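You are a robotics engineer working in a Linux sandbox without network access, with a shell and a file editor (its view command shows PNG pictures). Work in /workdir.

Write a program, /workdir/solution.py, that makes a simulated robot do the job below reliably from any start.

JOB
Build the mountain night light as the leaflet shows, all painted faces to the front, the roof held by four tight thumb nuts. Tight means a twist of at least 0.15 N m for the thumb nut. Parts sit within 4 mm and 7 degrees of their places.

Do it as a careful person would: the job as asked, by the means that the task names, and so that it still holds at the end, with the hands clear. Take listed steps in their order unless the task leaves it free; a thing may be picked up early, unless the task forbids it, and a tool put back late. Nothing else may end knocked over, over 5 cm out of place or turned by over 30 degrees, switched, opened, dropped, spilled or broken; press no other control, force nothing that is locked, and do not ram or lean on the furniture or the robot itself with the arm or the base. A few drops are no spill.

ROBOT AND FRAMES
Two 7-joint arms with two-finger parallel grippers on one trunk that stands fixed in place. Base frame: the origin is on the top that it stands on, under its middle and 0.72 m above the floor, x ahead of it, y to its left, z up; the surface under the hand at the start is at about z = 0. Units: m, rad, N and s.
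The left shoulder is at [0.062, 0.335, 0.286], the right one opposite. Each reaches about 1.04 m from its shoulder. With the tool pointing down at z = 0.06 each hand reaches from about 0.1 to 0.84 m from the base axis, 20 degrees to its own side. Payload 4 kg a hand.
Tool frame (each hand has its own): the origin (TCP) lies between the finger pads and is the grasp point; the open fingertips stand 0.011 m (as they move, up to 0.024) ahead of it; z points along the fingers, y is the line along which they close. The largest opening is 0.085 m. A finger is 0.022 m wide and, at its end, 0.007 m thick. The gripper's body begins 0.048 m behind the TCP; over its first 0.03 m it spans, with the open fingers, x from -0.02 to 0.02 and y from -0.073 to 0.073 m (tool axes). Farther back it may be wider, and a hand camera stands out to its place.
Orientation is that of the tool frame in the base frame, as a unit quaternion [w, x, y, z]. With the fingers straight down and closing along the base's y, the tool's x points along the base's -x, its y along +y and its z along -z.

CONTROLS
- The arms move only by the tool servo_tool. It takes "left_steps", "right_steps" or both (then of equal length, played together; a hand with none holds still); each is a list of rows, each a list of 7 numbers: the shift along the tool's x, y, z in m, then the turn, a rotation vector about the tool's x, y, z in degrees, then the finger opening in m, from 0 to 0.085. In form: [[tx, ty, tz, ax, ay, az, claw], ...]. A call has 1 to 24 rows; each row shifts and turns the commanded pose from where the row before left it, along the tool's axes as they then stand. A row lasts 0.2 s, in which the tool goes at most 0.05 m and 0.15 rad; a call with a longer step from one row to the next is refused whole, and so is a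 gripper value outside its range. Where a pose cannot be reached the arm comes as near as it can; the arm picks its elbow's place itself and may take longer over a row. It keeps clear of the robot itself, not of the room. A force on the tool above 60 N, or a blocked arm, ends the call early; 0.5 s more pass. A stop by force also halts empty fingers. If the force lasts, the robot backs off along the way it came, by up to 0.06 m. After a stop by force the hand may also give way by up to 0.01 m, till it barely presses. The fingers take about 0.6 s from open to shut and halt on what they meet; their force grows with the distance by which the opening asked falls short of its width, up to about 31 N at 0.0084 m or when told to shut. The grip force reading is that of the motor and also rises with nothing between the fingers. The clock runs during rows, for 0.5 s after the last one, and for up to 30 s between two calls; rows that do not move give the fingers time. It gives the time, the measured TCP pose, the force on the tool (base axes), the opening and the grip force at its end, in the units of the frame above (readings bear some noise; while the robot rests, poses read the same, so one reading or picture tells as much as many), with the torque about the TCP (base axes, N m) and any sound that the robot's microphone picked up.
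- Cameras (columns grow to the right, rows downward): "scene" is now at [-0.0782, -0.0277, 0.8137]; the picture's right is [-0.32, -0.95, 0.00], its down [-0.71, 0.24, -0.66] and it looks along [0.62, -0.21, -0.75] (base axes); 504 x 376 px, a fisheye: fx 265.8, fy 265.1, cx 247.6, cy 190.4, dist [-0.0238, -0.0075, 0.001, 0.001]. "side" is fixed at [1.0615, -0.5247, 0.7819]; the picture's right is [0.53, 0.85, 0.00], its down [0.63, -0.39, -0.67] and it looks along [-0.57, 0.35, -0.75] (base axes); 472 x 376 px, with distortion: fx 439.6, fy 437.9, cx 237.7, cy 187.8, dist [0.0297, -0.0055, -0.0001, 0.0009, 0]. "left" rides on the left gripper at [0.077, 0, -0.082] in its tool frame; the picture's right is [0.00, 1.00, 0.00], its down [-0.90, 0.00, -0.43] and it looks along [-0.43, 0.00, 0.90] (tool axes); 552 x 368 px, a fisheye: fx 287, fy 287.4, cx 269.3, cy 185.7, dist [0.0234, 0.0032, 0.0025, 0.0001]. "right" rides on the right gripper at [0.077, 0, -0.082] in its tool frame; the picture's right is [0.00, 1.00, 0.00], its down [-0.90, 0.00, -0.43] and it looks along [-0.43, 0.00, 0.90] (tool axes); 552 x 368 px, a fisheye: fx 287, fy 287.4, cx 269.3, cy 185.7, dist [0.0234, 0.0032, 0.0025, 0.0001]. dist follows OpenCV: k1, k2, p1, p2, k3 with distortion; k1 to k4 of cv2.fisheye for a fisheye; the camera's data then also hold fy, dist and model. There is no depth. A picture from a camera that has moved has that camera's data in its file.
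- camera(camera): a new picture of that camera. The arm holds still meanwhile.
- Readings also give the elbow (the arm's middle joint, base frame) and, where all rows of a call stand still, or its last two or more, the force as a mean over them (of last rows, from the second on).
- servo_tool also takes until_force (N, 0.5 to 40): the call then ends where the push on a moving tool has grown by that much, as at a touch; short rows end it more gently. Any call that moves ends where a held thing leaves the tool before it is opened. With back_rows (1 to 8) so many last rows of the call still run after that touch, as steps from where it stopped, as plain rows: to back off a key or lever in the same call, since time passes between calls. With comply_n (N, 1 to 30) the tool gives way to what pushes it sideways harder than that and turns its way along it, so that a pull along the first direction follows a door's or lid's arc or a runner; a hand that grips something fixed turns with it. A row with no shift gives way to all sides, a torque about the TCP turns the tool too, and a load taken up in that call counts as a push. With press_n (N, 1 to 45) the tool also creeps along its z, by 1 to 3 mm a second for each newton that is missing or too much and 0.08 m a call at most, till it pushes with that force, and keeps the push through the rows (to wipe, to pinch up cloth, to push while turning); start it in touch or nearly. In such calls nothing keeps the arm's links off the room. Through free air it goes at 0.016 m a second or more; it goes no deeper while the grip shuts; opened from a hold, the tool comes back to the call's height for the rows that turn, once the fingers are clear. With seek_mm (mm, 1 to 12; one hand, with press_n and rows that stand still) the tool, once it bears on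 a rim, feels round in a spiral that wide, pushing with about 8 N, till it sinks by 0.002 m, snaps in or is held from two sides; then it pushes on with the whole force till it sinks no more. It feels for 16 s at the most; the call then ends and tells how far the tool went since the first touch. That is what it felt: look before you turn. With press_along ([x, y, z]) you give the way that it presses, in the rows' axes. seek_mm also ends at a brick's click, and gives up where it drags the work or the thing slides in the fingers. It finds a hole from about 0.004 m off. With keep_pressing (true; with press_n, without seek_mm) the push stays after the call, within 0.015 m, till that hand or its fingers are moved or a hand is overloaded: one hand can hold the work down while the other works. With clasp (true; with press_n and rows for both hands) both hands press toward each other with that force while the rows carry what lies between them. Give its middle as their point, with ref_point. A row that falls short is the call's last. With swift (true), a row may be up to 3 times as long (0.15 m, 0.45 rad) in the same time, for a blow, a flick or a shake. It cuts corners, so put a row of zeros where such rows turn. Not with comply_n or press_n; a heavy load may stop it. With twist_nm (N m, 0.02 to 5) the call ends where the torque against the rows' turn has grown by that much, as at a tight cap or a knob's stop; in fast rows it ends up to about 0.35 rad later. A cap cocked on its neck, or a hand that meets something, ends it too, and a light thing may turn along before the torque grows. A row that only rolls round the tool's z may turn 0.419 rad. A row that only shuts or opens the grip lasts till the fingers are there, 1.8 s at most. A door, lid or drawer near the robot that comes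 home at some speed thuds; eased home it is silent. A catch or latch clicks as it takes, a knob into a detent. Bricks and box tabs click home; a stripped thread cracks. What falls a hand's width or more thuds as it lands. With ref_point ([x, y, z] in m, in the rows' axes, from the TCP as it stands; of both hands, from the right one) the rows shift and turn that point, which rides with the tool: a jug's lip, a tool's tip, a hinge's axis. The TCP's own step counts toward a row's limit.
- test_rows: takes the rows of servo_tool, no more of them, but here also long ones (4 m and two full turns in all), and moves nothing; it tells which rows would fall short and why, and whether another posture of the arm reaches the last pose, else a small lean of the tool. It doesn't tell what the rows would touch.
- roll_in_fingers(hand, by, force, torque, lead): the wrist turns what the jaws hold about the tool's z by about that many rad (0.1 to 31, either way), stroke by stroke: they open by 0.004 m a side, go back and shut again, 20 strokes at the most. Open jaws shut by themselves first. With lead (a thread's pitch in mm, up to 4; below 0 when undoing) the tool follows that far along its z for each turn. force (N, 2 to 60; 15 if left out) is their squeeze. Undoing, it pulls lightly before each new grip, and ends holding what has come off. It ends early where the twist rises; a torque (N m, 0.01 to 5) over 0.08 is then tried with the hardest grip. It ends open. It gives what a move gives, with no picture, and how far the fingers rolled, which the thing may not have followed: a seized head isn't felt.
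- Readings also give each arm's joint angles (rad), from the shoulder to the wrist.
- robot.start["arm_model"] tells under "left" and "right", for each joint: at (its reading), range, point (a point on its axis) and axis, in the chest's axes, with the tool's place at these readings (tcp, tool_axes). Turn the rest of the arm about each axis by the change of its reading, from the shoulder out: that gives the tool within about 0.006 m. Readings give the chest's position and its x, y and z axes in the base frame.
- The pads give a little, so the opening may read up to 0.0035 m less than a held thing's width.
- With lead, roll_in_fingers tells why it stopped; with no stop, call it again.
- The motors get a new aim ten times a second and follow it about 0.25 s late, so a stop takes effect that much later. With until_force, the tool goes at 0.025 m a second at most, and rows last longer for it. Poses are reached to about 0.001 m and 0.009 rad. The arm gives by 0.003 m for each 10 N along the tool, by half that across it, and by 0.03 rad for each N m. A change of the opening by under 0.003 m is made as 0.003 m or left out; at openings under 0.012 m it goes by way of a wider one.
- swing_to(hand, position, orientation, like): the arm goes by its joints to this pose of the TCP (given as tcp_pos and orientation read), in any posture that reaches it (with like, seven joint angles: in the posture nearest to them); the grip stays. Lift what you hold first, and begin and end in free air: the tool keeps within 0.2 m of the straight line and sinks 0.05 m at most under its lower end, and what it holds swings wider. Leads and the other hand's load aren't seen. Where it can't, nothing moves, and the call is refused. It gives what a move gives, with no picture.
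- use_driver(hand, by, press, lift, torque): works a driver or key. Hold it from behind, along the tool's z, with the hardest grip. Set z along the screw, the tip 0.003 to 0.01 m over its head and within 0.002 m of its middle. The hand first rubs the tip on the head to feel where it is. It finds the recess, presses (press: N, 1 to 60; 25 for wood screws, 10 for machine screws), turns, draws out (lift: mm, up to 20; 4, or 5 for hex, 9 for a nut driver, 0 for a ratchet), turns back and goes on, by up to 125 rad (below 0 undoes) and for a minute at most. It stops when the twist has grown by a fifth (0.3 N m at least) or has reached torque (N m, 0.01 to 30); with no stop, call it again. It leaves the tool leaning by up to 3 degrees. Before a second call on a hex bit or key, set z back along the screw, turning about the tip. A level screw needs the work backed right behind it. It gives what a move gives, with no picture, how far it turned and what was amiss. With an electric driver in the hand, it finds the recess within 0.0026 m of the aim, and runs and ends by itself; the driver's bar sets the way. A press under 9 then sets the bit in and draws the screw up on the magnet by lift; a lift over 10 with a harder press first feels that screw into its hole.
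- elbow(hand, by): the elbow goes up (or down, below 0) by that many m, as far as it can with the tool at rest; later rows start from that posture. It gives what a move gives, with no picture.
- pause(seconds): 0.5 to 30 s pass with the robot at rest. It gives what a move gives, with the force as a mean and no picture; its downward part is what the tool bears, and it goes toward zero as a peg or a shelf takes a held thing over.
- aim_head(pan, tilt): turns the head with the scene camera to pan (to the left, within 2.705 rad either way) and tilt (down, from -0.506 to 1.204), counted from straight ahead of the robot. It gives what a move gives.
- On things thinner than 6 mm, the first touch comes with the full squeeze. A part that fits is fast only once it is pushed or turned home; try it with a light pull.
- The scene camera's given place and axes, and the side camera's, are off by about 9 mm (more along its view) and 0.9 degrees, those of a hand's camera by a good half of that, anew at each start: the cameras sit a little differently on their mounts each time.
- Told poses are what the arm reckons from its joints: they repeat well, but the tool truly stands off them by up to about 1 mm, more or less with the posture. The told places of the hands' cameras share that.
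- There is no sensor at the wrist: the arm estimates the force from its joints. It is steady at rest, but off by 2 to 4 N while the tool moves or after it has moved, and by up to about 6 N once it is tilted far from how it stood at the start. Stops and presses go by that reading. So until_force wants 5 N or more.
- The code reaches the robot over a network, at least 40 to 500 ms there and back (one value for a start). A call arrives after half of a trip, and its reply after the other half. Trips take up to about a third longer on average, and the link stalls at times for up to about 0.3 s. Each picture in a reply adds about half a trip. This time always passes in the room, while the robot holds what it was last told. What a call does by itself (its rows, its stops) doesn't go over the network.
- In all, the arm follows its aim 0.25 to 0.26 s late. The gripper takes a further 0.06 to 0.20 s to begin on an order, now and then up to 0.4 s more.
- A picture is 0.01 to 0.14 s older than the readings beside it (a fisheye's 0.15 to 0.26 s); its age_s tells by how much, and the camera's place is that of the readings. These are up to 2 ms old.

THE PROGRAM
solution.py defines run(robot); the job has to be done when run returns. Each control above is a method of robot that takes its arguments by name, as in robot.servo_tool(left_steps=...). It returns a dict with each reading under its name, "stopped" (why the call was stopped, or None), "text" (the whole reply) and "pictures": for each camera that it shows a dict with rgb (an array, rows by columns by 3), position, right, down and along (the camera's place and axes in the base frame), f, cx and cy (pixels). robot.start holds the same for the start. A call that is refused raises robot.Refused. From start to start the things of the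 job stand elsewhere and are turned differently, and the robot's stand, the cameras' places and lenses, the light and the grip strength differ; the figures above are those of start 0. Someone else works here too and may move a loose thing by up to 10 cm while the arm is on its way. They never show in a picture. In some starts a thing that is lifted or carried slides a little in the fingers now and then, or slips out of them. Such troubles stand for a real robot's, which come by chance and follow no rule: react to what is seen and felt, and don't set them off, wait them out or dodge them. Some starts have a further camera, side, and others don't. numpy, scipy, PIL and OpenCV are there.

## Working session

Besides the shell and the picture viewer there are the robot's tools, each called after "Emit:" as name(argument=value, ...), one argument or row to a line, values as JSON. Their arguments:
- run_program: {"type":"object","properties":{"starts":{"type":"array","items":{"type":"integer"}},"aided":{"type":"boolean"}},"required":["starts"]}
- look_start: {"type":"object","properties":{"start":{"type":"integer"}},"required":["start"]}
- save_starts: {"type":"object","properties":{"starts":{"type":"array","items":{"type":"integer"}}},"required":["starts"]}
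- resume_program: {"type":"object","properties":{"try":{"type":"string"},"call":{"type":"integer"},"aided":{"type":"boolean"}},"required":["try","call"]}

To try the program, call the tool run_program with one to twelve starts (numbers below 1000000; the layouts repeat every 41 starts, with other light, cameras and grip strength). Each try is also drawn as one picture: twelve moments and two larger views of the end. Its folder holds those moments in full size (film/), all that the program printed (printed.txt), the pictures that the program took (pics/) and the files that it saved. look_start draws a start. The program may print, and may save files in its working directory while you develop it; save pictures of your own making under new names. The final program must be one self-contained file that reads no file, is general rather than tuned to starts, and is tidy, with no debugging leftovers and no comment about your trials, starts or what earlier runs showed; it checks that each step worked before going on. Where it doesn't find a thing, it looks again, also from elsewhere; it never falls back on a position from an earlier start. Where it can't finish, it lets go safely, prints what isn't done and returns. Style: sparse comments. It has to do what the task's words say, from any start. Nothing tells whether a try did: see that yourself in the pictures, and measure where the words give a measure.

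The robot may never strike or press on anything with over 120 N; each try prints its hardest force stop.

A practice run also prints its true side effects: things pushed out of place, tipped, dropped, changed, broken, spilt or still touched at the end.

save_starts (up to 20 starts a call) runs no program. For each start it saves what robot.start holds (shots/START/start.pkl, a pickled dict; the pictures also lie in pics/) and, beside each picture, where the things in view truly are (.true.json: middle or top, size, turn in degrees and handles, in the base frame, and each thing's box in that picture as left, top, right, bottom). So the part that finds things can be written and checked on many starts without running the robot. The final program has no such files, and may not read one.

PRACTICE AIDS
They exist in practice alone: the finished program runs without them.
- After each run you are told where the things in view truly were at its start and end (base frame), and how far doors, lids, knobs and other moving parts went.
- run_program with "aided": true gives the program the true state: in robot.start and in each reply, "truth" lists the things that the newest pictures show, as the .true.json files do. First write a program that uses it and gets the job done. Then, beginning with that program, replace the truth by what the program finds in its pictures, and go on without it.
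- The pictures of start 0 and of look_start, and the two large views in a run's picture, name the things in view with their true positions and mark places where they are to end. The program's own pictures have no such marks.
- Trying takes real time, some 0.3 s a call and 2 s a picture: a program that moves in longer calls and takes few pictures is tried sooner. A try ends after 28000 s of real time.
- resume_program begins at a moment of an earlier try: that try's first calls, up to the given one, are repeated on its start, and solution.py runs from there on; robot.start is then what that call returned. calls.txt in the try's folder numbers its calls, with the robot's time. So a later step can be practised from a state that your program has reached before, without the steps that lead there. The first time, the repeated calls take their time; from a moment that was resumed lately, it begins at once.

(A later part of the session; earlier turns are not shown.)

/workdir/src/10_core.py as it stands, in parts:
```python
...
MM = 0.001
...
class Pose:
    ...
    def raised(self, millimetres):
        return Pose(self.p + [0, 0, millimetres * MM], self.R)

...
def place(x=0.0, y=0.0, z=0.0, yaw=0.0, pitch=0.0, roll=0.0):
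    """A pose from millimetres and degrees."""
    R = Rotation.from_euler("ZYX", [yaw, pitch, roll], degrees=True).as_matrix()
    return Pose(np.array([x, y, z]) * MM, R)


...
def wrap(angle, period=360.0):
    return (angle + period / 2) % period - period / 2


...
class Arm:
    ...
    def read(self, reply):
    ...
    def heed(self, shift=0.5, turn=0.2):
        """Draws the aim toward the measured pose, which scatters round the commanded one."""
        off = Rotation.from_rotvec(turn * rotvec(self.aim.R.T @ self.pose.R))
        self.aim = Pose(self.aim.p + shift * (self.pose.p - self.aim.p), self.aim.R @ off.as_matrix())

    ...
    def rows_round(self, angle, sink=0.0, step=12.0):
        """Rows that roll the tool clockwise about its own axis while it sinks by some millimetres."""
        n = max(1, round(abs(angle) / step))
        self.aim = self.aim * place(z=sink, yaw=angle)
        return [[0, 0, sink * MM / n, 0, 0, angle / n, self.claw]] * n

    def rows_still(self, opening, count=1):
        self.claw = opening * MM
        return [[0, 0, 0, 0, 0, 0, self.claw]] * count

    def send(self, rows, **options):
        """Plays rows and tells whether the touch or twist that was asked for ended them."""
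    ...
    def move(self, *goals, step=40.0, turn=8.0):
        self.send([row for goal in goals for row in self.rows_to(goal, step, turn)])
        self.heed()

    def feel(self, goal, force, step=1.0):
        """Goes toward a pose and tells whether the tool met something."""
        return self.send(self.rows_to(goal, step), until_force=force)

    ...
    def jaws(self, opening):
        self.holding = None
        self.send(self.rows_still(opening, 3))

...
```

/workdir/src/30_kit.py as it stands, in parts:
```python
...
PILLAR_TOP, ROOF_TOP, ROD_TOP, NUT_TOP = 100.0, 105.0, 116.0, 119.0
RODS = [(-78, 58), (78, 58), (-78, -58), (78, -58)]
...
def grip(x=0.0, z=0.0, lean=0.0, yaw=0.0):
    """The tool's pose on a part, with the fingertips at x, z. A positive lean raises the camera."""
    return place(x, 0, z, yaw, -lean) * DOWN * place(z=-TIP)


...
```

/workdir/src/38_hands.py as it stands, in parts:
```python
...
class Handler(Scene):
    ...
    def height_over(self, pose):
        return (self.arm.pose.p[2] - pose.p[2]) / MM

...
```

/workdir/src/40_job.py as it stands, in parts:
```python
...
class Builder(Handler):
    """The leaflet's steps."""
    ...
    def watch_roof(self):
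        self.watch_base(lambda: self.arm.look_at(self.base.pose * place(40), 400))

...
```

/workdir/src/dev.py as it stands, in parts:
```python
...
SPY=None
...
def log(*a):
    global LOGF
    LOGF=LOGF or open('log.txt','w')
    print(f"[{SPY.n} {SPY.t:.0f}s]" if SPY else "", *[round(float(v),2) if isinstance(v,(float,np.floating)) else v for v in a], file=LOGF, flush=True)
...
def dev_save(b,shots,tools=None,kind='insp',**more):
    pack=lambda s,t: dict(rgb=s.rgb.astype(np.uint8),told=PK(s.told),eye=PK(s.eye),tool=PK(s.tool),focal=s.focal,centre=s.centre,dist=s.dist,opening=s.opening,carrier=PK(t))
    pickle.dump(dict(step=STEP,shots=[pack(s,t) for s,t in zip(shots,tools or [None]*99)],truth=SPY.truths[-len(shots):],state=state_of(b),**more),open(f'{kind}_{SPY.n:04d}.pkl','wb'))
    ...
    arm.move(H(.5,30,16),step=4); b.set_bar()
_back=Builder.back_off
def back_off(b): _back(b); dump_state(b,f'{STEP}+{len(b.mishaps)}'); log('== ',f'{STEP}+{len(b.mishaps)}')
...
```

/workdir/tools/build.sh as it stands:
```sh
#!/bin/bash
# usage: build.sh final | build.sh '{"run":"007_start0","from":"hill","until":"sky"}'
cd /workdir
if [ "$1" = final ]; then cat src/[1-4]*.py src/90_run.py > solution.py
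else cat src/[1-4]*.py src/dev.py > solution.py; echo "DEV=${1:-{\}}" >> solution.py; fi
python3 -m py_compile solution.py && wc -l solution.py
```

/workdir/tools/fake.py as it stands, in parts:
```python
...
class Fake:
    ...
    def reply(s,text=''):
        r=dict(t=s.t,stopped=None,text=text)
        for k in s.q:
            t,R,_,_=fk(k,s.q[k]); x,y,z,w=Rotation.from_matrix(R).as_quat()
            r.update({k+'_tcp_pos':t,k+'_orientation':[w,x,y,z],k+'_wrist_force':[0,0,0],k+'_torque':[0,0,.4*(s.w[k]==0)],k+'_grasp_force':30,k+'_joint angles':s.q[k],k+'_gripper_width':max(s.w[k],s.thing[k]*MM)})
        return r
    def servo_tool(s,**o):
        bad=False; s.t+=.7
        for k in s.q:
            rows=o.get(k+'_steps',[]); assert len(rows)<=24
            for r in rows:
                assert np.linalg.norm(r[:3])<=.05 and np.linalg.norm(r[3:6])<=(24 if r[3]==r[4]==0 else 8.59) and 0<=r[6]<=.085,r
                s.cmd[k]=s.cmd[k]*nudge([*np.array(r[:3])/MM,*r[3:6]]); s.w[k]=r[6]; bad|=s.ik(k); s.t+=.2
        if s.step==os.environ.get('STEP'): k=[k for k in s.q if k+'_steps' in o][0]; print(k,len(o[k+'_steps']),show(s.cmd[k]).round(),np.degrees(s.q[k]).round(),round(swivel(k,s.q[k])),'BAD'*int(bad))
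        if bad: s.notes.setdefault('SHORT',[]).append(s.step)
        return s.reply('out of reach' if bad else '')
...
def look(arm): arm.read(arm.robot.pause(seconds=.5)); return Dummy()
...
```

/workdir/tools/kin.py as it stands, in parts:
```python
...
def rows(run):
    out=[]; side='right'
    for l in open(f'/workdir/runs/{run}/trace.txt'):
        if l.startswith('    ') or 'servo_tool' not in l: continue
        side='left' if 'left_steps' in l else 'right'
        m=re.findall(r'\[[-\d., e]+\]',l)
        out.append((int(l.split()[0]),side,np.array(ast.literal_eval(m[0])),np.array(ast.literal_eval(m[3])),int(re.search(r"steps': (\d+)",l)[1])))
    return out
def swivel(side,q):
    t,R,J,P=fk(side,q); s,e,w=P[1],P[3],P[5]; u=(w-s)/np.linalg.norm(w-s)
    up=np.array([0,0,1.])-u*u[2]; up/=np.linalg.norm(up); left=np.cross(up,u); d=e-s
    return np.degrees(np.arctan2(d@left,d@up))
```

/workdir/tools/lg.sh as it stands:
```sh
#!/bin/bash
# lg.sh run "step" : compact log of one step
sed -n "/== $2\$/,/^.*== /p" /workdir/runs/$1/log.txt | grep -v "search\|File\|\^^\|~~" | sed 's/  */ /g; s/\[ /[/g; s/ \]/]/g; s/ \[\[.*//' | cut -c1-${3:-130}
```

```bash
cd /workdir && for r in 019_start9 019_start4; do grep -h "calibrated\|in hand\|TROUBLE" runs/$r/log.txt | sed 's/  */ /g' | cut -c1-150; tools/lg.sh $r "light bar" 210 | sed "s/'//g; s/, / /g" | grep -v refit; done
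```

```text
[20 36s] calibrated right 5 0.11 [-2.28 1.54 1.01 0.63 0.09 -0.19] [ 497.57 -135.85 34.25 5.3 0. 0. ]
[38 69s] calibrated left 5 0.1 [ 4.54 -1.7 2.9 0.42 0.19 0.17] [ 497.19 -135.61 34.02 5.69 0. 0. ]
[74 148s] in hand [ 0.52 -1.01] 0.66 [ 0.27 -0.24 -0.01] 0.81 708
[175 280s] TROUBLE it did not drop into its pocket
[217 334s] TROUBLE the light bar is not in sight
[256 396s] TROUBLE the light bar is not in sight
[86 169s] == light bar
[94 179s] gripped [-0.31 -0.08 -0.18 0.12 0.15 -0.06] 15.3 20.6 [1.2 -0.6 0.4]
[105 193s] (above -1.5 16) [-0.02 31.61 6.04 0.12 -0.01 -15.97] [1.31 -2.13 1.2] [(night [-0.1 -0.9 45.0] 0) (mount [-1.0 21.3 34.0] 0) (light [-1.0 42.4 17.0] 13) (night [219.4 57.
[108 197s] (True,) [0.39 31.21 1.92 0.2 0.13 -16.2] [1.83 -1.88 2.6] [(night [-0.1 -0.9 45.0] 0) (mount [-1.0 21.3 34.0] 0) (light [-1.0 42.4 13.0] 15) (night [219.4 57.9 -0.0] 0)]
[112 201s] (above 0 16) [-0.7 33.23 5.66 0.15 -0.13 -15.75] [0.24 -1.73 0.9] [(night [-0.1 -0.9 45.0] 0) (mount [-1.0 21.3 34.0] 0) (light [-1.8 44.5 17.0] 15) (night [219.4 57.9 -
[115 205s] (True,) [-0.09 32.49 0.92 0.08 0.33 -15.83] [0.84 -0.68 1.1] [(night [-0.1 -0.9 45.0] 0) (mount [-1.0 21.3 34.0] 0) (light [-0.9 43.4 12.0] 15) (night [219.4 57.9 -0.0] 0)]
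[119 209s] (above 0.7 16) [0.07 33.94 6.37 0.13 -0.12 -16.09] [0.32 -0.83 0.1] [(night [-0.1 -0.9 45.0] 0) (mount [-1.0 21.3 34.0] 0) (light [-0.8 44.4 18.0] 16) (night [219.4 57.9,
[122 214s] (True,) [0.54 32.49 0.67 0.13 -0.12 -16.09] [1.9 -1.18 1.3] [(night [-0.1 -0.9 45.0] 0) (mount [-1.0 21.3 34.0] 0) (light [-0.9 43.4 12.0] 16) (night [219.4 57.9 -0.0] 0)]
[126 218s] (above 1.4 16) [-0.17 34.77 5.76 0.14 -0.23 -16.09] [0.78 -2.38 0.6] [(night [-0.1 -0.9 45.0] 0) (mount [-1.0 21.3 34.0] 0) (light [-1.7 45.5 17.0] 16) (night [219.4 57.9
[129 221s] (True,) [-0.4 35. 5.23 -0.35 0.04 -15.94] [1.17 -1.42 3.] [(night [-0.1 -0.9 45.0] 0) (mount [-1.0 21.3 34.0] 0) (light [-0.7 45.4 17.0] 16) (night [219.4 57.9 -0.0] 0)]
[133 225s] (above 2.1 16) [-0.3 34.47 6.74 -0.25 0.17 -15.94] [-0.03 -1.4 1.4] [(night [-0.1 -0.9 45.0] 0) (mount [-1.0 21.3 34.0] 0) (light [-1.7 45.5 18.0] 16) (night [219.4 57.9,
[136 228s] (True,) [-0.47 34.85 5.09 0.03 -0.14 -15.85] [-0.52 -2.36 2.] [(night [-0.1 -0.9 45.0] 0) (mount [-1.0 21.3 34.0] 0) (light [-1.7 45.5 17.0] 15) (night [219.4 57.9 -0.0] 0)
[140 233s] (above 0.5 13) [0.18 32.91 6.44 0.09 -0.13 -13.08] [0.17 -2.43 0.9] [(night [-0.1 -0.9 45.0] 0) (mount [-1.0 21.3 34.0] 0) (light [-0.9 43.4 18.0] 13) (night [219.4 57.9,
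[143 237s] (True,) [1.34 32.83 0.91 0.3 -0.09 -13.32] [2.27 -2.62 2.7] [(night [-0.1 -0.9 45.0] 0) (mount [-1.0 21.3 34.0] 0) (light [0.1 43.3 13.0] 13) (night [219.4 57.9 -0.0] 0)]
[147 241s] (above 0.5 11) [0.18 33.34 5.79 0.1 -0.09 -11.11] [0.75 -2.68 -0.8] [(night [-0.1 -0.9 45.0] 0) (mount [-1.0 21.3 34.0] 0) (light [-0.9 43.4 18.0] 11) (night [219.4 57.9,
[150 245s] (True,) [0.17 33.29 1.79 0.3 0.28 -10.98] [2.23 -4.03 2.] [(night [-0.1 -0.9 45.0] 0) (mount [-1.0 21.3 35.0] 1) (light [-0.9 43.4 14.0] 11) (night [219.4 57.9 -0.0] 0)]
[154 249s] (above 0.5 9) [-0.41 33.09 5.24 0.13 -0.06 -8.91] [1.13 -0.81 0.] [(night [-0.1 -0.9 45.0] 0) (mount [-1.0 21.3 34.0] 0) (light [-2.0 42.5 18.0] 9) (night [219.4 57.9 -0
[157 253s] (True,) [0.38 33.46 2.03 0.21 0.08 -9.26] [3.09 -1.29 2.5] [(night [-0.1 -0.9 45.0] 0) (mount [-1.0 21.3 35.0] 1) (light [-1.0 42.4 15.0] 9) (night [219.4 57.9 -0.0] 0)]
[169 272s] entry (0 0) 5 [0.7 -0.12 1.35] [-0.1 -3.9 2.2]
[175 280s] bar [-0.24 0.09 7.65 0.01 0.63 0.] 0.33
[175 280s] TROUBLE it did not drop into its pocket
[178 284s] == light bar+1
[20 34s] calibrated right 5 0.11 [-3.7 0.45 -6.34 0.52 -0.2 -0.13] [ 469.46 -136.93 34.09 3. 0. 0. ]
[38 66s] calibrated left 5 0.11 [-2.91 0.35 6.83 0.13 0.13 0.07] [ 468.65 -137.17 34.23 3.14 0. 0. ]
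[74 138s] in hand [1.02 0.28] 0.66 [ 0.06 -0.2 -0.03] 0.92 707
[309 551s] TROUBLE stopped in row 16 (right hand): the held thing left the tool; the commanded pose is now the measured one
[324 574s] TROUBLE stopped in row 24 (right hand): the held thing left the tool; the commanded pose is now the measured one
[86 157s] == light bar
[94 167s] gripped [0.01 0.13 -0.04 0.21 0.15 0.01] 15.2 21.9 [-0.9 -0.7 2.7]
[105 180s] (above -1.5 16) [0.32 31.27 6.78 0.37 0.05 -16.15] [-1.18 -1.44 2.1] [(night [-0.6 -0.7 44.8] 0) (mount [-0.4 21.3 33.8] 0) (light [-1.3 42.3 17.8] 14) (night [218.8 57.9
[108 184s] (True,) [0.86 31.45 0.3 -0.1 0.21 -15.87] [-1.45 -0.93 2.1] [(night [-0.6 -0.7 44.8] 0) (mount [-0.4 21.3 33.8] 0) (light [-0.3 42.3 10.8] 14) (night [218.8 57.9 -0.2] 0)]
[112 187s] (above 0 16) [0.11 32.49 5.4 -0.1 0.21 -15.87] [-2.39 -1.58 1.] [(night [-0.6 -0.7 44.8] 0) (mount [-1.4 21.3 33.8] 0) (light [-1.3 43.3 16.8] 14) (night [218.8 57.9 -0.
[115 192s] (True,) [0.55 32.22 -0.02 0.19 -0.32 -16.25] [0.84 -3.05 3.8] [(night [-0.6 -0.7 44.8] 0) (mount [-1.4 21.3 34.8] 0) (light [-0.3 43.3 10.8] 14) (night [218.8 57.9 -0.2] 0)
[119 195s] (above 0.7 16) [-0.17 34.07 5.9 0.15 0.13 -15.9] [-0.67 -1.27 -1.6] [(night [-0.6 -0.7 44.8] 0) (mount [-1.4 21.3 33.8] 0) (light [-1.2 44.3 16.8] 14) (night [218.8 57.9,
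[122 198s] (True,) [0.34 34.24 3.7 0.15 0.13 -15.9] [-1.15 -0.84 0.2] [(night [-0.6 -0.7 44.8] 0) (mount [-1.4 21.3 33.8] 0) (light [-0.2 44.3 14.8] 14) (night [218.8 57.9 -0.2] 0)]
[126 202s] (above 1.4 16) [-1.26 33.9 6.44 -0.33 0.18 -15.99] [-0.81 -0.26 1.2] [(night [-0.6 -0.7 44.8] 0) (mount [-1.4 21.3 33.8] 0) (light [-2.2 44.4 16.8] 14) (night [218.8 57.9
[129 205s] (True,) [-0.53 34.13 3.62 0.06 -0.11 -16.01] [-2.78 -1.46 0.6] [(night [-0.6 -0.7 44.8] 0) (mount [-1.4 21.3 33.8] 0) (light [-1.2 44.3 13.8] 14) (night [218.8 57.9 -0.2] 0
[133 209s] (above 2.1 16) [-0.22 34.42 6.02 0.06 -0.11 -16.01] [-1.21 -0.14 1.6] [(night [-0.6 -0.7 44.8] 0) (mount [-1.4 21.3 33.8] 0) (light [-1.2 45.3 16.8] 14) (night [218.8 57.
[136 212s] (True,) [0.19 34.59 3.52 0.06 -0.11 -16.01] [-2.69 0.24 2.2] [(night [-0.6 -0.7 44.8] 0) (mount [-1.4 21.3 33.8] 0) (light [-1.2 45.3 13.8] 14) (night [218.8 57.9 -0.2] 0)]
[140 216s] (above 0.5 13) [-0.71 32.84 6.6 -0.36 0.02 -13.32] [-2.99 0.36 1.4] [(night [-0.6 -0.7 44.8] 0) (mount [-1.4 21.3 33.8] 0) (light [-1.3 43.3 17.8] 12) (night [218.8 57.9,
[143 219s] (True,) [0.29 32.6 0.56 -0.03 0.29 -13.1] [-1.49 -1.72 2.5] [(night [-0.6 -0.7 44.8] 0) (mount [-1.4 21.3 33.8] 0) (light [-0.3 42.3 11.8] 12) (night [218.8 57.9 -0.2] 0)]
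[147 223s] (above 0.5 11) [-0.25 33.45 6.01 -0.28 -0.24 -10.9] [-1.05 1.06 0.7] [(night [-0.6 -0.7 44.8] 0) (mount [-1.4 21.3 33.8] 0) (light [-1.3 43.3 17.8] 9) (night [218.8 57.9,
[150 226s] (True,) [0.65 32.83 1.06 0.12 0.04 -11.39] [-1.57 -1.22 3.4] [(night [-0.6 -0.7 44.8] 0) (mount [-1.4 21.3 33.8] 0) (light [-0.3 42.3 12.8] 10) (night [218.8 57.9 -0.2] 0)]
[154 230s] (above 0.5 9) [-1.01 33.09 5.24 -0.06 0.09 -8.95] [-2.85 -0.95 0.7] [(night [-0.6 -0.7 44.8] 0) (mount [-1.4 21.3 33.8] 0) (light [-1.3 42.3 17.8] 8) (night [218.8 57.9 
[157 234s] (True,) [0.13 32.94 1.48 0.04 0.22 -9.07] [1.86 -0.8 3.] [(night [-0.6 -0.7 44.8] 0) (mount [-1.4 21.3 34.8] 1) (light [-1.3 42.3 13.8] 8) (night [218.8 57.9 -0.2] 0)]
[169 251s] entry (0 0) 5 [0.72 1.39 3.93] [-2.5 -2. 2.7]
[172 255s] entry (0 0) 5 [0.32 -0.49 0.13] [0.8 -0.1 1.8]
[178 262s] bar [-0.22 -0.56 -1. 0.18 0.38 0.] 1.0
[178 262s] == pillar 1
```

```bash
cd /workdir && tools/lg.sh 019_start4 "nut 1" | tail -4;  sed -n '/== tightening nut 1/,$p' runs/019_start4/log.txt | sed 's/  */ /g; s/\[ /[/g' | cut -c1-170; grep -v truth runs/019_start4/trace.txt | awk '$1>=305 && $1<=310' | sed 's/servo_tool//' | cut -c1-330; grep "==" runs/019_start4/log.txt | tr '\n' ' '
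```

```text
[280 430s] chose [-0. -3.38 13.56 90. -8. 180.] 0.0
[285 439s] gripped [0.33 0.28 0.01 -0.1 -0.05 0.11] 22.4 21.5 [-1.7 -0.7 2.9]
[290 452s] entry (0, 0) 5 [-0.65 0.64 5.57] [-0.3 2.5 1.2]
[291 454s] == tightening nut 1
[291 454s] == tightening nut 1
[293 461s] stroke [-2.1 1.4 -1.13] [-7.1 2. 2.5] 0.24 -0.06 22.7 22.5
[295 472s] stroke [-2.25 2.41 -1.23] [-4.9 3. 3.2] 0.24 -0.06 22.7 21.6
[297 484s] stroke [-1.79 1.58 0.07] [-5.9 0.9 0.1] 0.13 -0.17 22.4 21.7
[299 495s] stroke [-1.39 1.57 -0.33] [-4.3 2.3 1.9] 0.01 -0.07 22.7 21.4
[301 507s] stroke [-2.27 1.91 -0.43] [-4.5 1.8 1.6] 0.12 -0.34 22.7 21.3
[303 518s] stroke [-2.25 2.41 0.17] [-6.6 2.5 1.1] 0.14 -0.06 22.4 21.7
[305 530s] stroke [-3.36 2.16 -0.63] [-6.7 2.7 1.6] 0.39 -0.17 22.7 21.8
[307 541s] stroke [-3. 3.35 0.87] [-7.9 4.3 2. ] 0.24 0.04 22.7 21.7
[309 551s] TROUBLE stopped in row 16 (right hand): the held thing left the tool; the commanded pose is now the measured one
[312 554s] == tightening nut 1+1
[315 557s] refit base [0.63 -0.3 0.07 -0.94] 0.08 274
[318 559s] refit base [1.03 0.58 -0.14 -0.15] 0.95 245
[321 561s] refit base [-0.44 0.16 -0.22 0.03] 0.96 274
[324 574s] TROUBLE stopped in row 24 (right hand): the held thing left the tool; the commanded pose is now the measured one
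[327 577s] == tightening nut 1+2
[330 582s] refit base [-1.16 -0.86 -0.01 -0.01] 0.02 274
[333 583s] refit base [0.62 -0.82 -0.06 -0.32] 0.8 223
[336 586s] refit base [-0.55 -0.15 -0.25 0.06] 0.91 274
[339 599s] stroke [1.17 1.31 0.57] [2.3 2.1 1.1] 0.37 -0.01 22.7 21.6
[347 611s] twists [0.22 -0.03] [[0.33, 0.24, 0.19, 0.2, 0.15, 0.21], [0.02, -0.0, -0.12, -0.03, -0.03, 0.0]] 0.1
[351 615s] twists [0.29 0.11] [[0.3, 0.25, 0.31], [0.18, 0.19, -0.02]] 21.8
[354 618s] twists [0.4 0.11] [[0.34, 0.44, 0.43], [0.07, 0.18, 0.08]] 22.0
[357 621s] twists [0.51 0.17] [[0.5, 0.52, 0.51], [0.21, 0.1, 0.18]] 21.7
[360 624s] twists [0.43 0.15] [[0.37, 0.47, 0.46], [0.05, 0.21, 0.17]] 21.9
[361 626s] tight? 0.18 0.24
[364 632s] proud 0.07 [-1.5 -2.3 3.1]
[365 634s] STOP before nut 2
[365 634s] real 1485.31
305 529.7  {'right_steps': 24} [0.3859, -0.0813, 0.1679] [-6.7, 2.7, 1.6] [0.49, -0.13, 0.39] 0.0227 21.8 [0.984, 0.419, 0.464, 1.855, -0.236, 0.92, -1.829] None ["right joints allow a turn about the tool's z of: [2.094, -6.283]"]
306 535.5  {'right_steps': 23} [0.3896, -0.0837, 0.1686] [-1.2, -0.4, 2.8] [0.29, -0.06, 0.28] 0.0317 0.0 [0.152, 0.501, -0.695, 1.82, 0.387, 0.958, 2.183] None ["right joints allow a turn about the tool's z of: [6.283, -1.571]"]
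307 541.3  {'right_steps': 24} [0.3862, -0.0801, 0.1694] [-7.9, 4.3, 2.0] [0.23, -0.36, 0.24] 0.0227 21.7 [0.97, 0.417, 0.447, 1.85, -0.234, 0.927, -1.826] None ["right joints allow a turn about the tool's z of: [2.094, -6.283]"]
308 547.1  {'right_steps': 23} [0.3895, -0.0834, 0.1682] [-1.6, -0.9, 2.8] [0.28, -0.27, 0.23] 0.0317 0.0 [0.147, 0.504, -0.702, 1.82, 0.387, 0.956, 2.18] None ["right joints allow a turn about the tool's z of: [6.283, -1.571]"]
309 551.0  {'right_steps': 24} [0.3898, -0.0834, 0.1683] [-1.0, -0.4, 2.9] [-0.05, -0.17, 0.07] 0.0 17.5 [0.613, 0.403, -0.031, 1.836, 0.01, 0.901, -0.176] stopped in row 16 (right hand): the held thing left the tool; the commanded pose is now the measured one ["right joints allow a turn about the tool's z of: [4.014, -4.363]", 
310 551.7  {'left_steps': 1} [0.3798, 0.5589, 0.4003] [0.2, 0.0, -0.8] [-0.06, 0.06, -0.02] 0.0851 0.0 [-0.021, 0.22, 0.796, 1.367, -0.155, 1.62, -0.6] None ["left joints allow a turn about the tool's z of: [3.84, -3.142]"]
[0 0s] == survey [53 108s] == mountain [86 157s] == light bar [178 262s] == pillar 1 [197 295s] == pillar 2 [216 327s] == pillar 3 [235 360s] == pillar 4 [254 391s] == roof [274 425s] == nut 1 [291 454s] == tightening nut 1 [312 554s] ==  tightening nut 1+1 [327 577s] ==  tightening nut 1+2 
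```

```bash
cd /workdir && python3 - <<'E'
exec(open('tools/kin.py').read())
print(np.array(M['right']['range']).T)
for run,calls in (('019_start4',range(291,296)),('015_start15',[508,509,569,570,630,631,703,704]),('015_start9',[1064,1065,1076,1077,1078,1088,1190,1191]),('014_start5',range(0,2000))):
    for n,side,p,q,k in rows(run):
        if n in calls and (run!='014_start5' or k>10): print(run,n,side,k,(p*1000).round(1),np.degrees(q).round(),round(swivel(side,q)))
E
for r in 019_start4 015_start9; do grep -B1 truth runs/$r/trace.txt | grep -o "^[0-9]* \|'night light base[^)]*" | tr '\n' ' ' | sed "s/'night light base',//g" | tr ']' ' ' | grep -o "[0-9]*  *\[[^[]*, 0 " | uniq -f1 | tail -8 | tr '\n' ';'; echo; done; grep "^1078\|^1088" runs/015_start9/trace.txt | cut -c1-150
```

```text
[[-3.054 -2.199 -3.054  0.035 -3.054 -2.042 -3.054]
 [ 3.054  2.199  3.054  2.531  3.054  2.042  3.054]]
019_start4 291 right 3 [391.7 -83.2 172.4] [ 10.  31. -34.  98.  12.  61. 124.] -18
019_start4 292 right 4 [389.1 -84.1 169.2] [ 12.  27. -35. 105.  19.  54. 128.] -17
019_start4 293 right 24 [387.2 -82.  167.4] [  59.   25.   30.  106.  -15.   53. -103.] 13
019_start4 294 right 23 [389.5 -83.7 168.3] [ 11.  28. -36. 104.  20.  54. 127.] -18
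019_start4 295 right 24 [387.  -81.  167.3] [  58.   24.   29.  106.  -15.   53. -103.] 12
015_start15 508 right 24 [389.2 -83.5 167.4] [ 73.  30.  53. 107. -28.  58. -99.] 26
015_start15 509 right 23 [389.5 -85.6 167.5] [ 26.  24. -14. 105.   7.  52. 130.] -7
015_start15 569 right 24 [547.1 -73.9 167.2] [  51.   44.   44.   77.  -31.   70. -100.] 30
015_start15 570 right 23 [546.1 -73.9 168.4] [ 16.  41. -22.  76.  16.  66. 130.] -16
015_start15 630 right 24 [ 398.1 -199.6  168.2] [  61.   23.   54.  115.  -24.   53. -103.] 21
015_start15 631 right 23 [ 398.7 -200.4  168. ] [ 13.  18.  -9. 114.   4.  48. 131.] -4
015_start15 703 right 24 [ 552.6 -192.1  167.7] [ 51.  49.  68.  87. -46.  76. -98.] 48
015_start15 704 right 23 [ 552.3 -193.1  168.9] [ 16.  34.   1.  85.  -1.  60. 130.] 0
015_start9 1064 right 24 [414.5 -85.6 166.6] [ 64.  30.  43. 103. -24.  57. -99.] 21
015_start9 1065 right 23 [415.7 -84.8 168.4] [ 17.  28. -25. 101.  14.  54. 129.] -13
015_start9 1076 right 24 [413.2 -85.  168.3] [  63.   29.   42.  103.  -23.   57. -100.] 20
015_start9 1077 right 23 [414.5 -84.6 168.4] [ 16.  28. -26. 101.  15.  55. 128.] -14
015_start9 1078 right 24 [413.1 -82.9 168.2] [ 44.  26.  14. 102.  -8.  54.  -7.] 6
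015_start9 1088 right 24 [416.5 -84.5 169.1] [ 40.  25.   8. 101.  -4.  54.  49.] 3
015_start9 1190 right 23 [569.9 -78.5 167.9] [ 16.  43. -19.  71.  14.  68. 130.] -15
015_start9 1191 right 24 [570.1 -78.1 168.2] [  48.   47.   44.   72.  -32.   73. -102.] 31
5     [0.469, -0.137, 0.079 , 3.0, 0 ;315     [0.471, -0.128, 0.079 , -6.0, 0 ;330     [0.484, -0.147, 0.079 , -6.0, 0 ;
446     [0.497, -0.138, 0.079 , 4.0, 0 ;545     [0.496, -0.138, 0.079 , 3.0, 0 ;603     [0.495, -0.139, 0.079 , 3.0, 0 ;1085     [0.49, -0.139, 0.079 , 2.0, 0 ;1094     [0.487, -0.129, 0.079 , -6.0, 0 ;1148     [0.487, -0.126, 0.079 , -6.0, 0 ;1224     [0.487, -0.127, 0.079 , -6.0, 0 ;1297     [0.486, -0.128, 0.079 , -6.0, 0 ;
1078 1818.6 servo_tool {'right_steps': 24} [0.4131, -0.0829, 0.1682] [2.2, 1.0, -0.3] [-0.12, 0.44, -0.29] 0.0224 3.7 [0.771, 0.447, 0.241, 1.775, -0.
1088 1837.3 servo_tool {'right_steps': 24} [0.4165, -0.0845, 0.1691] [0.2, 0.0, 2.1] [-0.05, 0.18, -0.05] 0.0209 0.8 [0.703, 0.445, 0.145, 1.765, -0.0Traceback (most recent call last):
  File "<stdin>", line 4, in <module>
  File "<string>", line 17, in rows
FileNotFoundError: [Errno 2] No such file or directory: '/workdir/runs/014_start5/trace.txt'
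```

```bash
cd /workdir
python3 - <<'E'
s=open('src/dev.py').read()
s=s.replace("_back=Builder.back_off",'''def nut_probe(b):
    arm=b.arm; rod=RODS[0]; b.watch_roof(); top=b.base.pose*place(*rod,NUT_TOP)*grip(); shots=[]
    def pic(tag):
        arm.claw=.06; arm.move(top.raised(12)); shots.append(arm.look()); log('pic',len(shots),tag,[(t['centre'],t['yaw']) for t in SPY.truths[-1] if 'base' in t['name']])
    def turn(n,**o):
        T=[]
        for i in range(n): arm.send(arm.rows_round(4,step=2),**o); T.append((arm.twist,wrap(arm.pose.yaw-arm.aim.yaw)/1.5,arm.force[2],b.height_over(top),arm.width))
        log('   ',o,np.mean(T[2:],0),np.array(T).T[:2].round(2).tolist())
    pic('start')
    for opening,press in ((0,20),(0,45),(16,45)):
        arm.jaws(opening); arm.move(top.raised(3),step=4); turn(6)
        arm.feel(arm.aim.raised(-8),5); z=arm.pose.p[2]
        arm.send(arm.rows_still(opening,10),press_n=press,keep_pressing=True); log(arm.reply['text'][-300:].replace('\\n',' | '))
        turn(10,press_n=press,keep_pressing=True)
        arm.send([[0,0,-.004,0,0,0,arm.claw]]*7); log('after lift',(arm.pose.p[2]-z)/MM); arm.heed(1,1); pic((opening,press))
    dev_save(b,shots,kind='nut')
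_back=Builder.back_off''')
open('src/dev.py','w').write(s)
E
tools/build.sh '{"run":"019_start4","from":"nut 2","alone":"nut_probe"}'
```

```text
1615 solution.py
```

Emit:
resume_program(
  try="019_start4",
  call=365,
  aided=true,
)

```text
start 4: the program ran to its end; ended at 725 s after 74 calls; force stops 0; side effects: none; picture: runs/020_start4/film.png
truly, at the start (base frame, m): night light base middle [0.469, -0.137, 0.079], turned 3.0 degrees; title plate middle [0.236, -0.27, 0.022], turned 3.0 degrees; tent figure middle [0.476, -0.264, 0.029], turned 3.0 degrees; pine figure middle [0.418, -0.267, 0.035], turned 3.0 degrees; cabin figure middle [0.536, -0.26, 0.03], turned 3.0 degrees; forest panel middle [0.234, -0.234, 0.037], turned 3.0 degrees; hill panel middle [0.232, -0.197, 0.042], turned 3.0 degrees; mountain panel middle [0.23, -0.16, 0.054], turned 3.0 degrees; sky panel middle [0.228, -0.123, 0.063], turned 3.0 degrees; side screen middle [0.225, -0.084, 0.063], turned 3.0 degrees; side screen middle [0.223, -0.045, 0.063], turned 3.0 degrees; light bar middle [0.462, -0.022, 0.021], turned 3.0 degrees; night light roof middle [0.685, -0.067, 0.034], turned 3.0 degrees; corner pillar middle [0.622, -0.185, 0.058], turned 3.0 degrees; corner pillar middle [0.67, -0.182, 0.058], turned 3.0 degrees; corner pillar middle [0.718, -0.179, 0.058], turned 3.0 degrees
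truly, at the end (base frame, m): night light base middle [0.482, -0.139, 0.079], turned -5.0 degrees; title plate middle [0.237, -0.27, 0.022], turned 3.0 degrees; tent figure middle [0.477, -0.264, 0.029], turned 3.0 degrees; pine figure middle [0.419, -0.267, 0.035], turned 3.0 degrees; cabin figure middle [0.537, -0.26, 0.03], turned 3.0 degrees; forest panel middle [0.235, -0.234, 0.037], turned 3.0 degrees; hill panel middle [0.233, -0.197, 0.042], turned 3.0 degrees; mountain panel middle [0.484, -0.117, 0.068], turned -5.0 degrees; sky panel middle [0.228, -0.123, 0.063], turned 3.0 degrees; side screen middle [0.226, -0.084, 0.063], turned 3.0 degrees; side screen middle [0.224, -0.045, 0.063], turned 3.0 degrees; light bar middle [0.486, -0.099, 0.035], turned -5.0 degrees; night light roof middle [0.482, -0.14, 0.148], turned -5.0 degrees; corner pillar middle [0.554, -0.203, 0.084], turned -3.0 degrees; corner pillar middle [0.409, -0.075, 0.084], turned -6.0 degrees; corner pillar middle [0.565, -0.088, 0.084], turned -3.0 degrees
GAVE UP nut 2 stopped in row 2 (right hand): the held thing left the tool; the commanded pose is now the measured one
```

```bash
cd /workdir && cat runs/020_start4/log.txt | sed 's/  */ /g; s/\[ /[/g; s/, / /g' | cut -c1-330
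```

```text
[368 640s] refit base [-3.33 -4.04 -0.09 1.66] 0.36 261
[371 642s] refit base [0.51 -0.56 -0.22 -1.28] 0.98 261
[374 644s] refit base [0.22 -0.02 -0.14 0. ] 0.96 260
[377 647s] pic 1 start [([0.482 -0.139 0.079] -5.0)]
[385 656s] {} [0.18 0. 1.4 2.29 0. ] [[0.33 0.24 0.15 0.12 0.14 0.3] [0.04 0.02 -0.17 0.1 -0.05 0.12]]
[387 660s] ngles: [0.761 0.428 0.194 1.766 -0.103 0.955 -1.026] | right_elbow: [0.1911 -0.2129 0.6681] | right joints allow a turn about the tool's z of: [2.967 -5.236] | chest position: [-0.0 0.0 0.2857] | chest axes: [[1.0 0.0 0.0003] [0.0 1.0 0.0] [-0.0003 0.0 1.0]] | head pan tilt: [0.115 1.201]
[397 670s] {'press_n': 20 'keep_pressing': True} [0.4 0.08 19.97 -0.48 0. ] [[0.34 0.34 0.45 0.44 0.44 0.48 0.43 0.35 0.34 0.27] [0.0 0.11 0.12 0.08 0.07 0.11 0.04 0.04 0.03 0.16]]
[398 672s] after lift 18.1
[401 675s] pic 2 (0 20) [([0.482 -0.139 0.079] -5.0)]
[409 684s] {} [0.21 0.03 1.97 2.94 0. ] [[0.15 0.29 0.25 0.26 0.16 0.16] [0.07 0.05 0.09 0.06 -0.02 -0.02]]
[411 688s] [0.763 0.428 0.194 1.768 -0.105 0.948 -1.03] | right_elbow: [0.1909 -0.2129 0.6682] | right joints allow a turn about the tool's z of: [2.967 -5.236] | chest position: [-0.0 0.0 0.2857] | chest axes: [[1.0 0.0 0.0006] [0.0 1.0 -0.0001] [-0.0006 0.0001 1.0]] | head pan tilt: [0.115 1.201]
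[421 698s] {'press_n': 45 'keep_pressing': True} [0.42 0.28 44.46 -0.56 0. ] [[0.37 0.41 0.33 0.33 0.51 0.46 0.52 0.48 0.31 0.44] [0.27 0.38 0.29 0.28 0.18 0.14 0.42 0.28 0.34 0.29]]
[422 700s] after lift 5.2
[425 703s] pic 3 (0 45) [([0.482 -0.139 0.079] -5.0)]
[433 712s] {} [0.13 0.01 1.88 3.02 16.3 ] [[0.38 0.28 0.15 0.14 0.13 0.11] [0.07 0.05 -0.06 0.06 -0.09 0.15]]
[435 717s] .768 0.431 0.197 1.765 -0.103 0.949 -1.031] | right_elbow: [0.191 -0.2109 0.6681] | right joints allow a turn about the tool's z of: [2.967 -5.236] | chest position: [-0.0001 0.0 0.2857] | chest axes: [[1.0 0.0 0.0006] [0.0 1.0 -0.0001] [-0.0006 0.0001 1.0]] | head pan tilt: [0.115 1.201]
[437 720s] GAVE UP stopped in row 2 (right hand): the held thing left the tool; the commanded pose is now the measured one
[439 725s] real 336.76
```

```bash
cd /workdir && wc -l src/* && cat tools/build.sh
```

```text
  261 src/10_core.py
  304 src/20_vision.py
  153 src/25_stray.py
  168 src/30_kit.py
  130 src/35_scene.py
  248 src/38_hands.py
  232 src/40_job.py
   12 src/90_run.py
  118 src/dev.py
   45 src/explore_lib.py
 1671 total
#!/bin/bash
# usage: build.sh final | build.sh '{"run":"007_start0","from":"hill","until":"sky"}'
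cd /workdir
if [ "$1" = final ]; then cat src/[1-4]*.py src/90_run.py > solution.py
else cat src/[1-4]*.py src/dev.py > solution.py; echo "DEV=${1:-{\}}" >> solution.py; fi
python3 -m py_compile solution.py && wc -l solution.py
```

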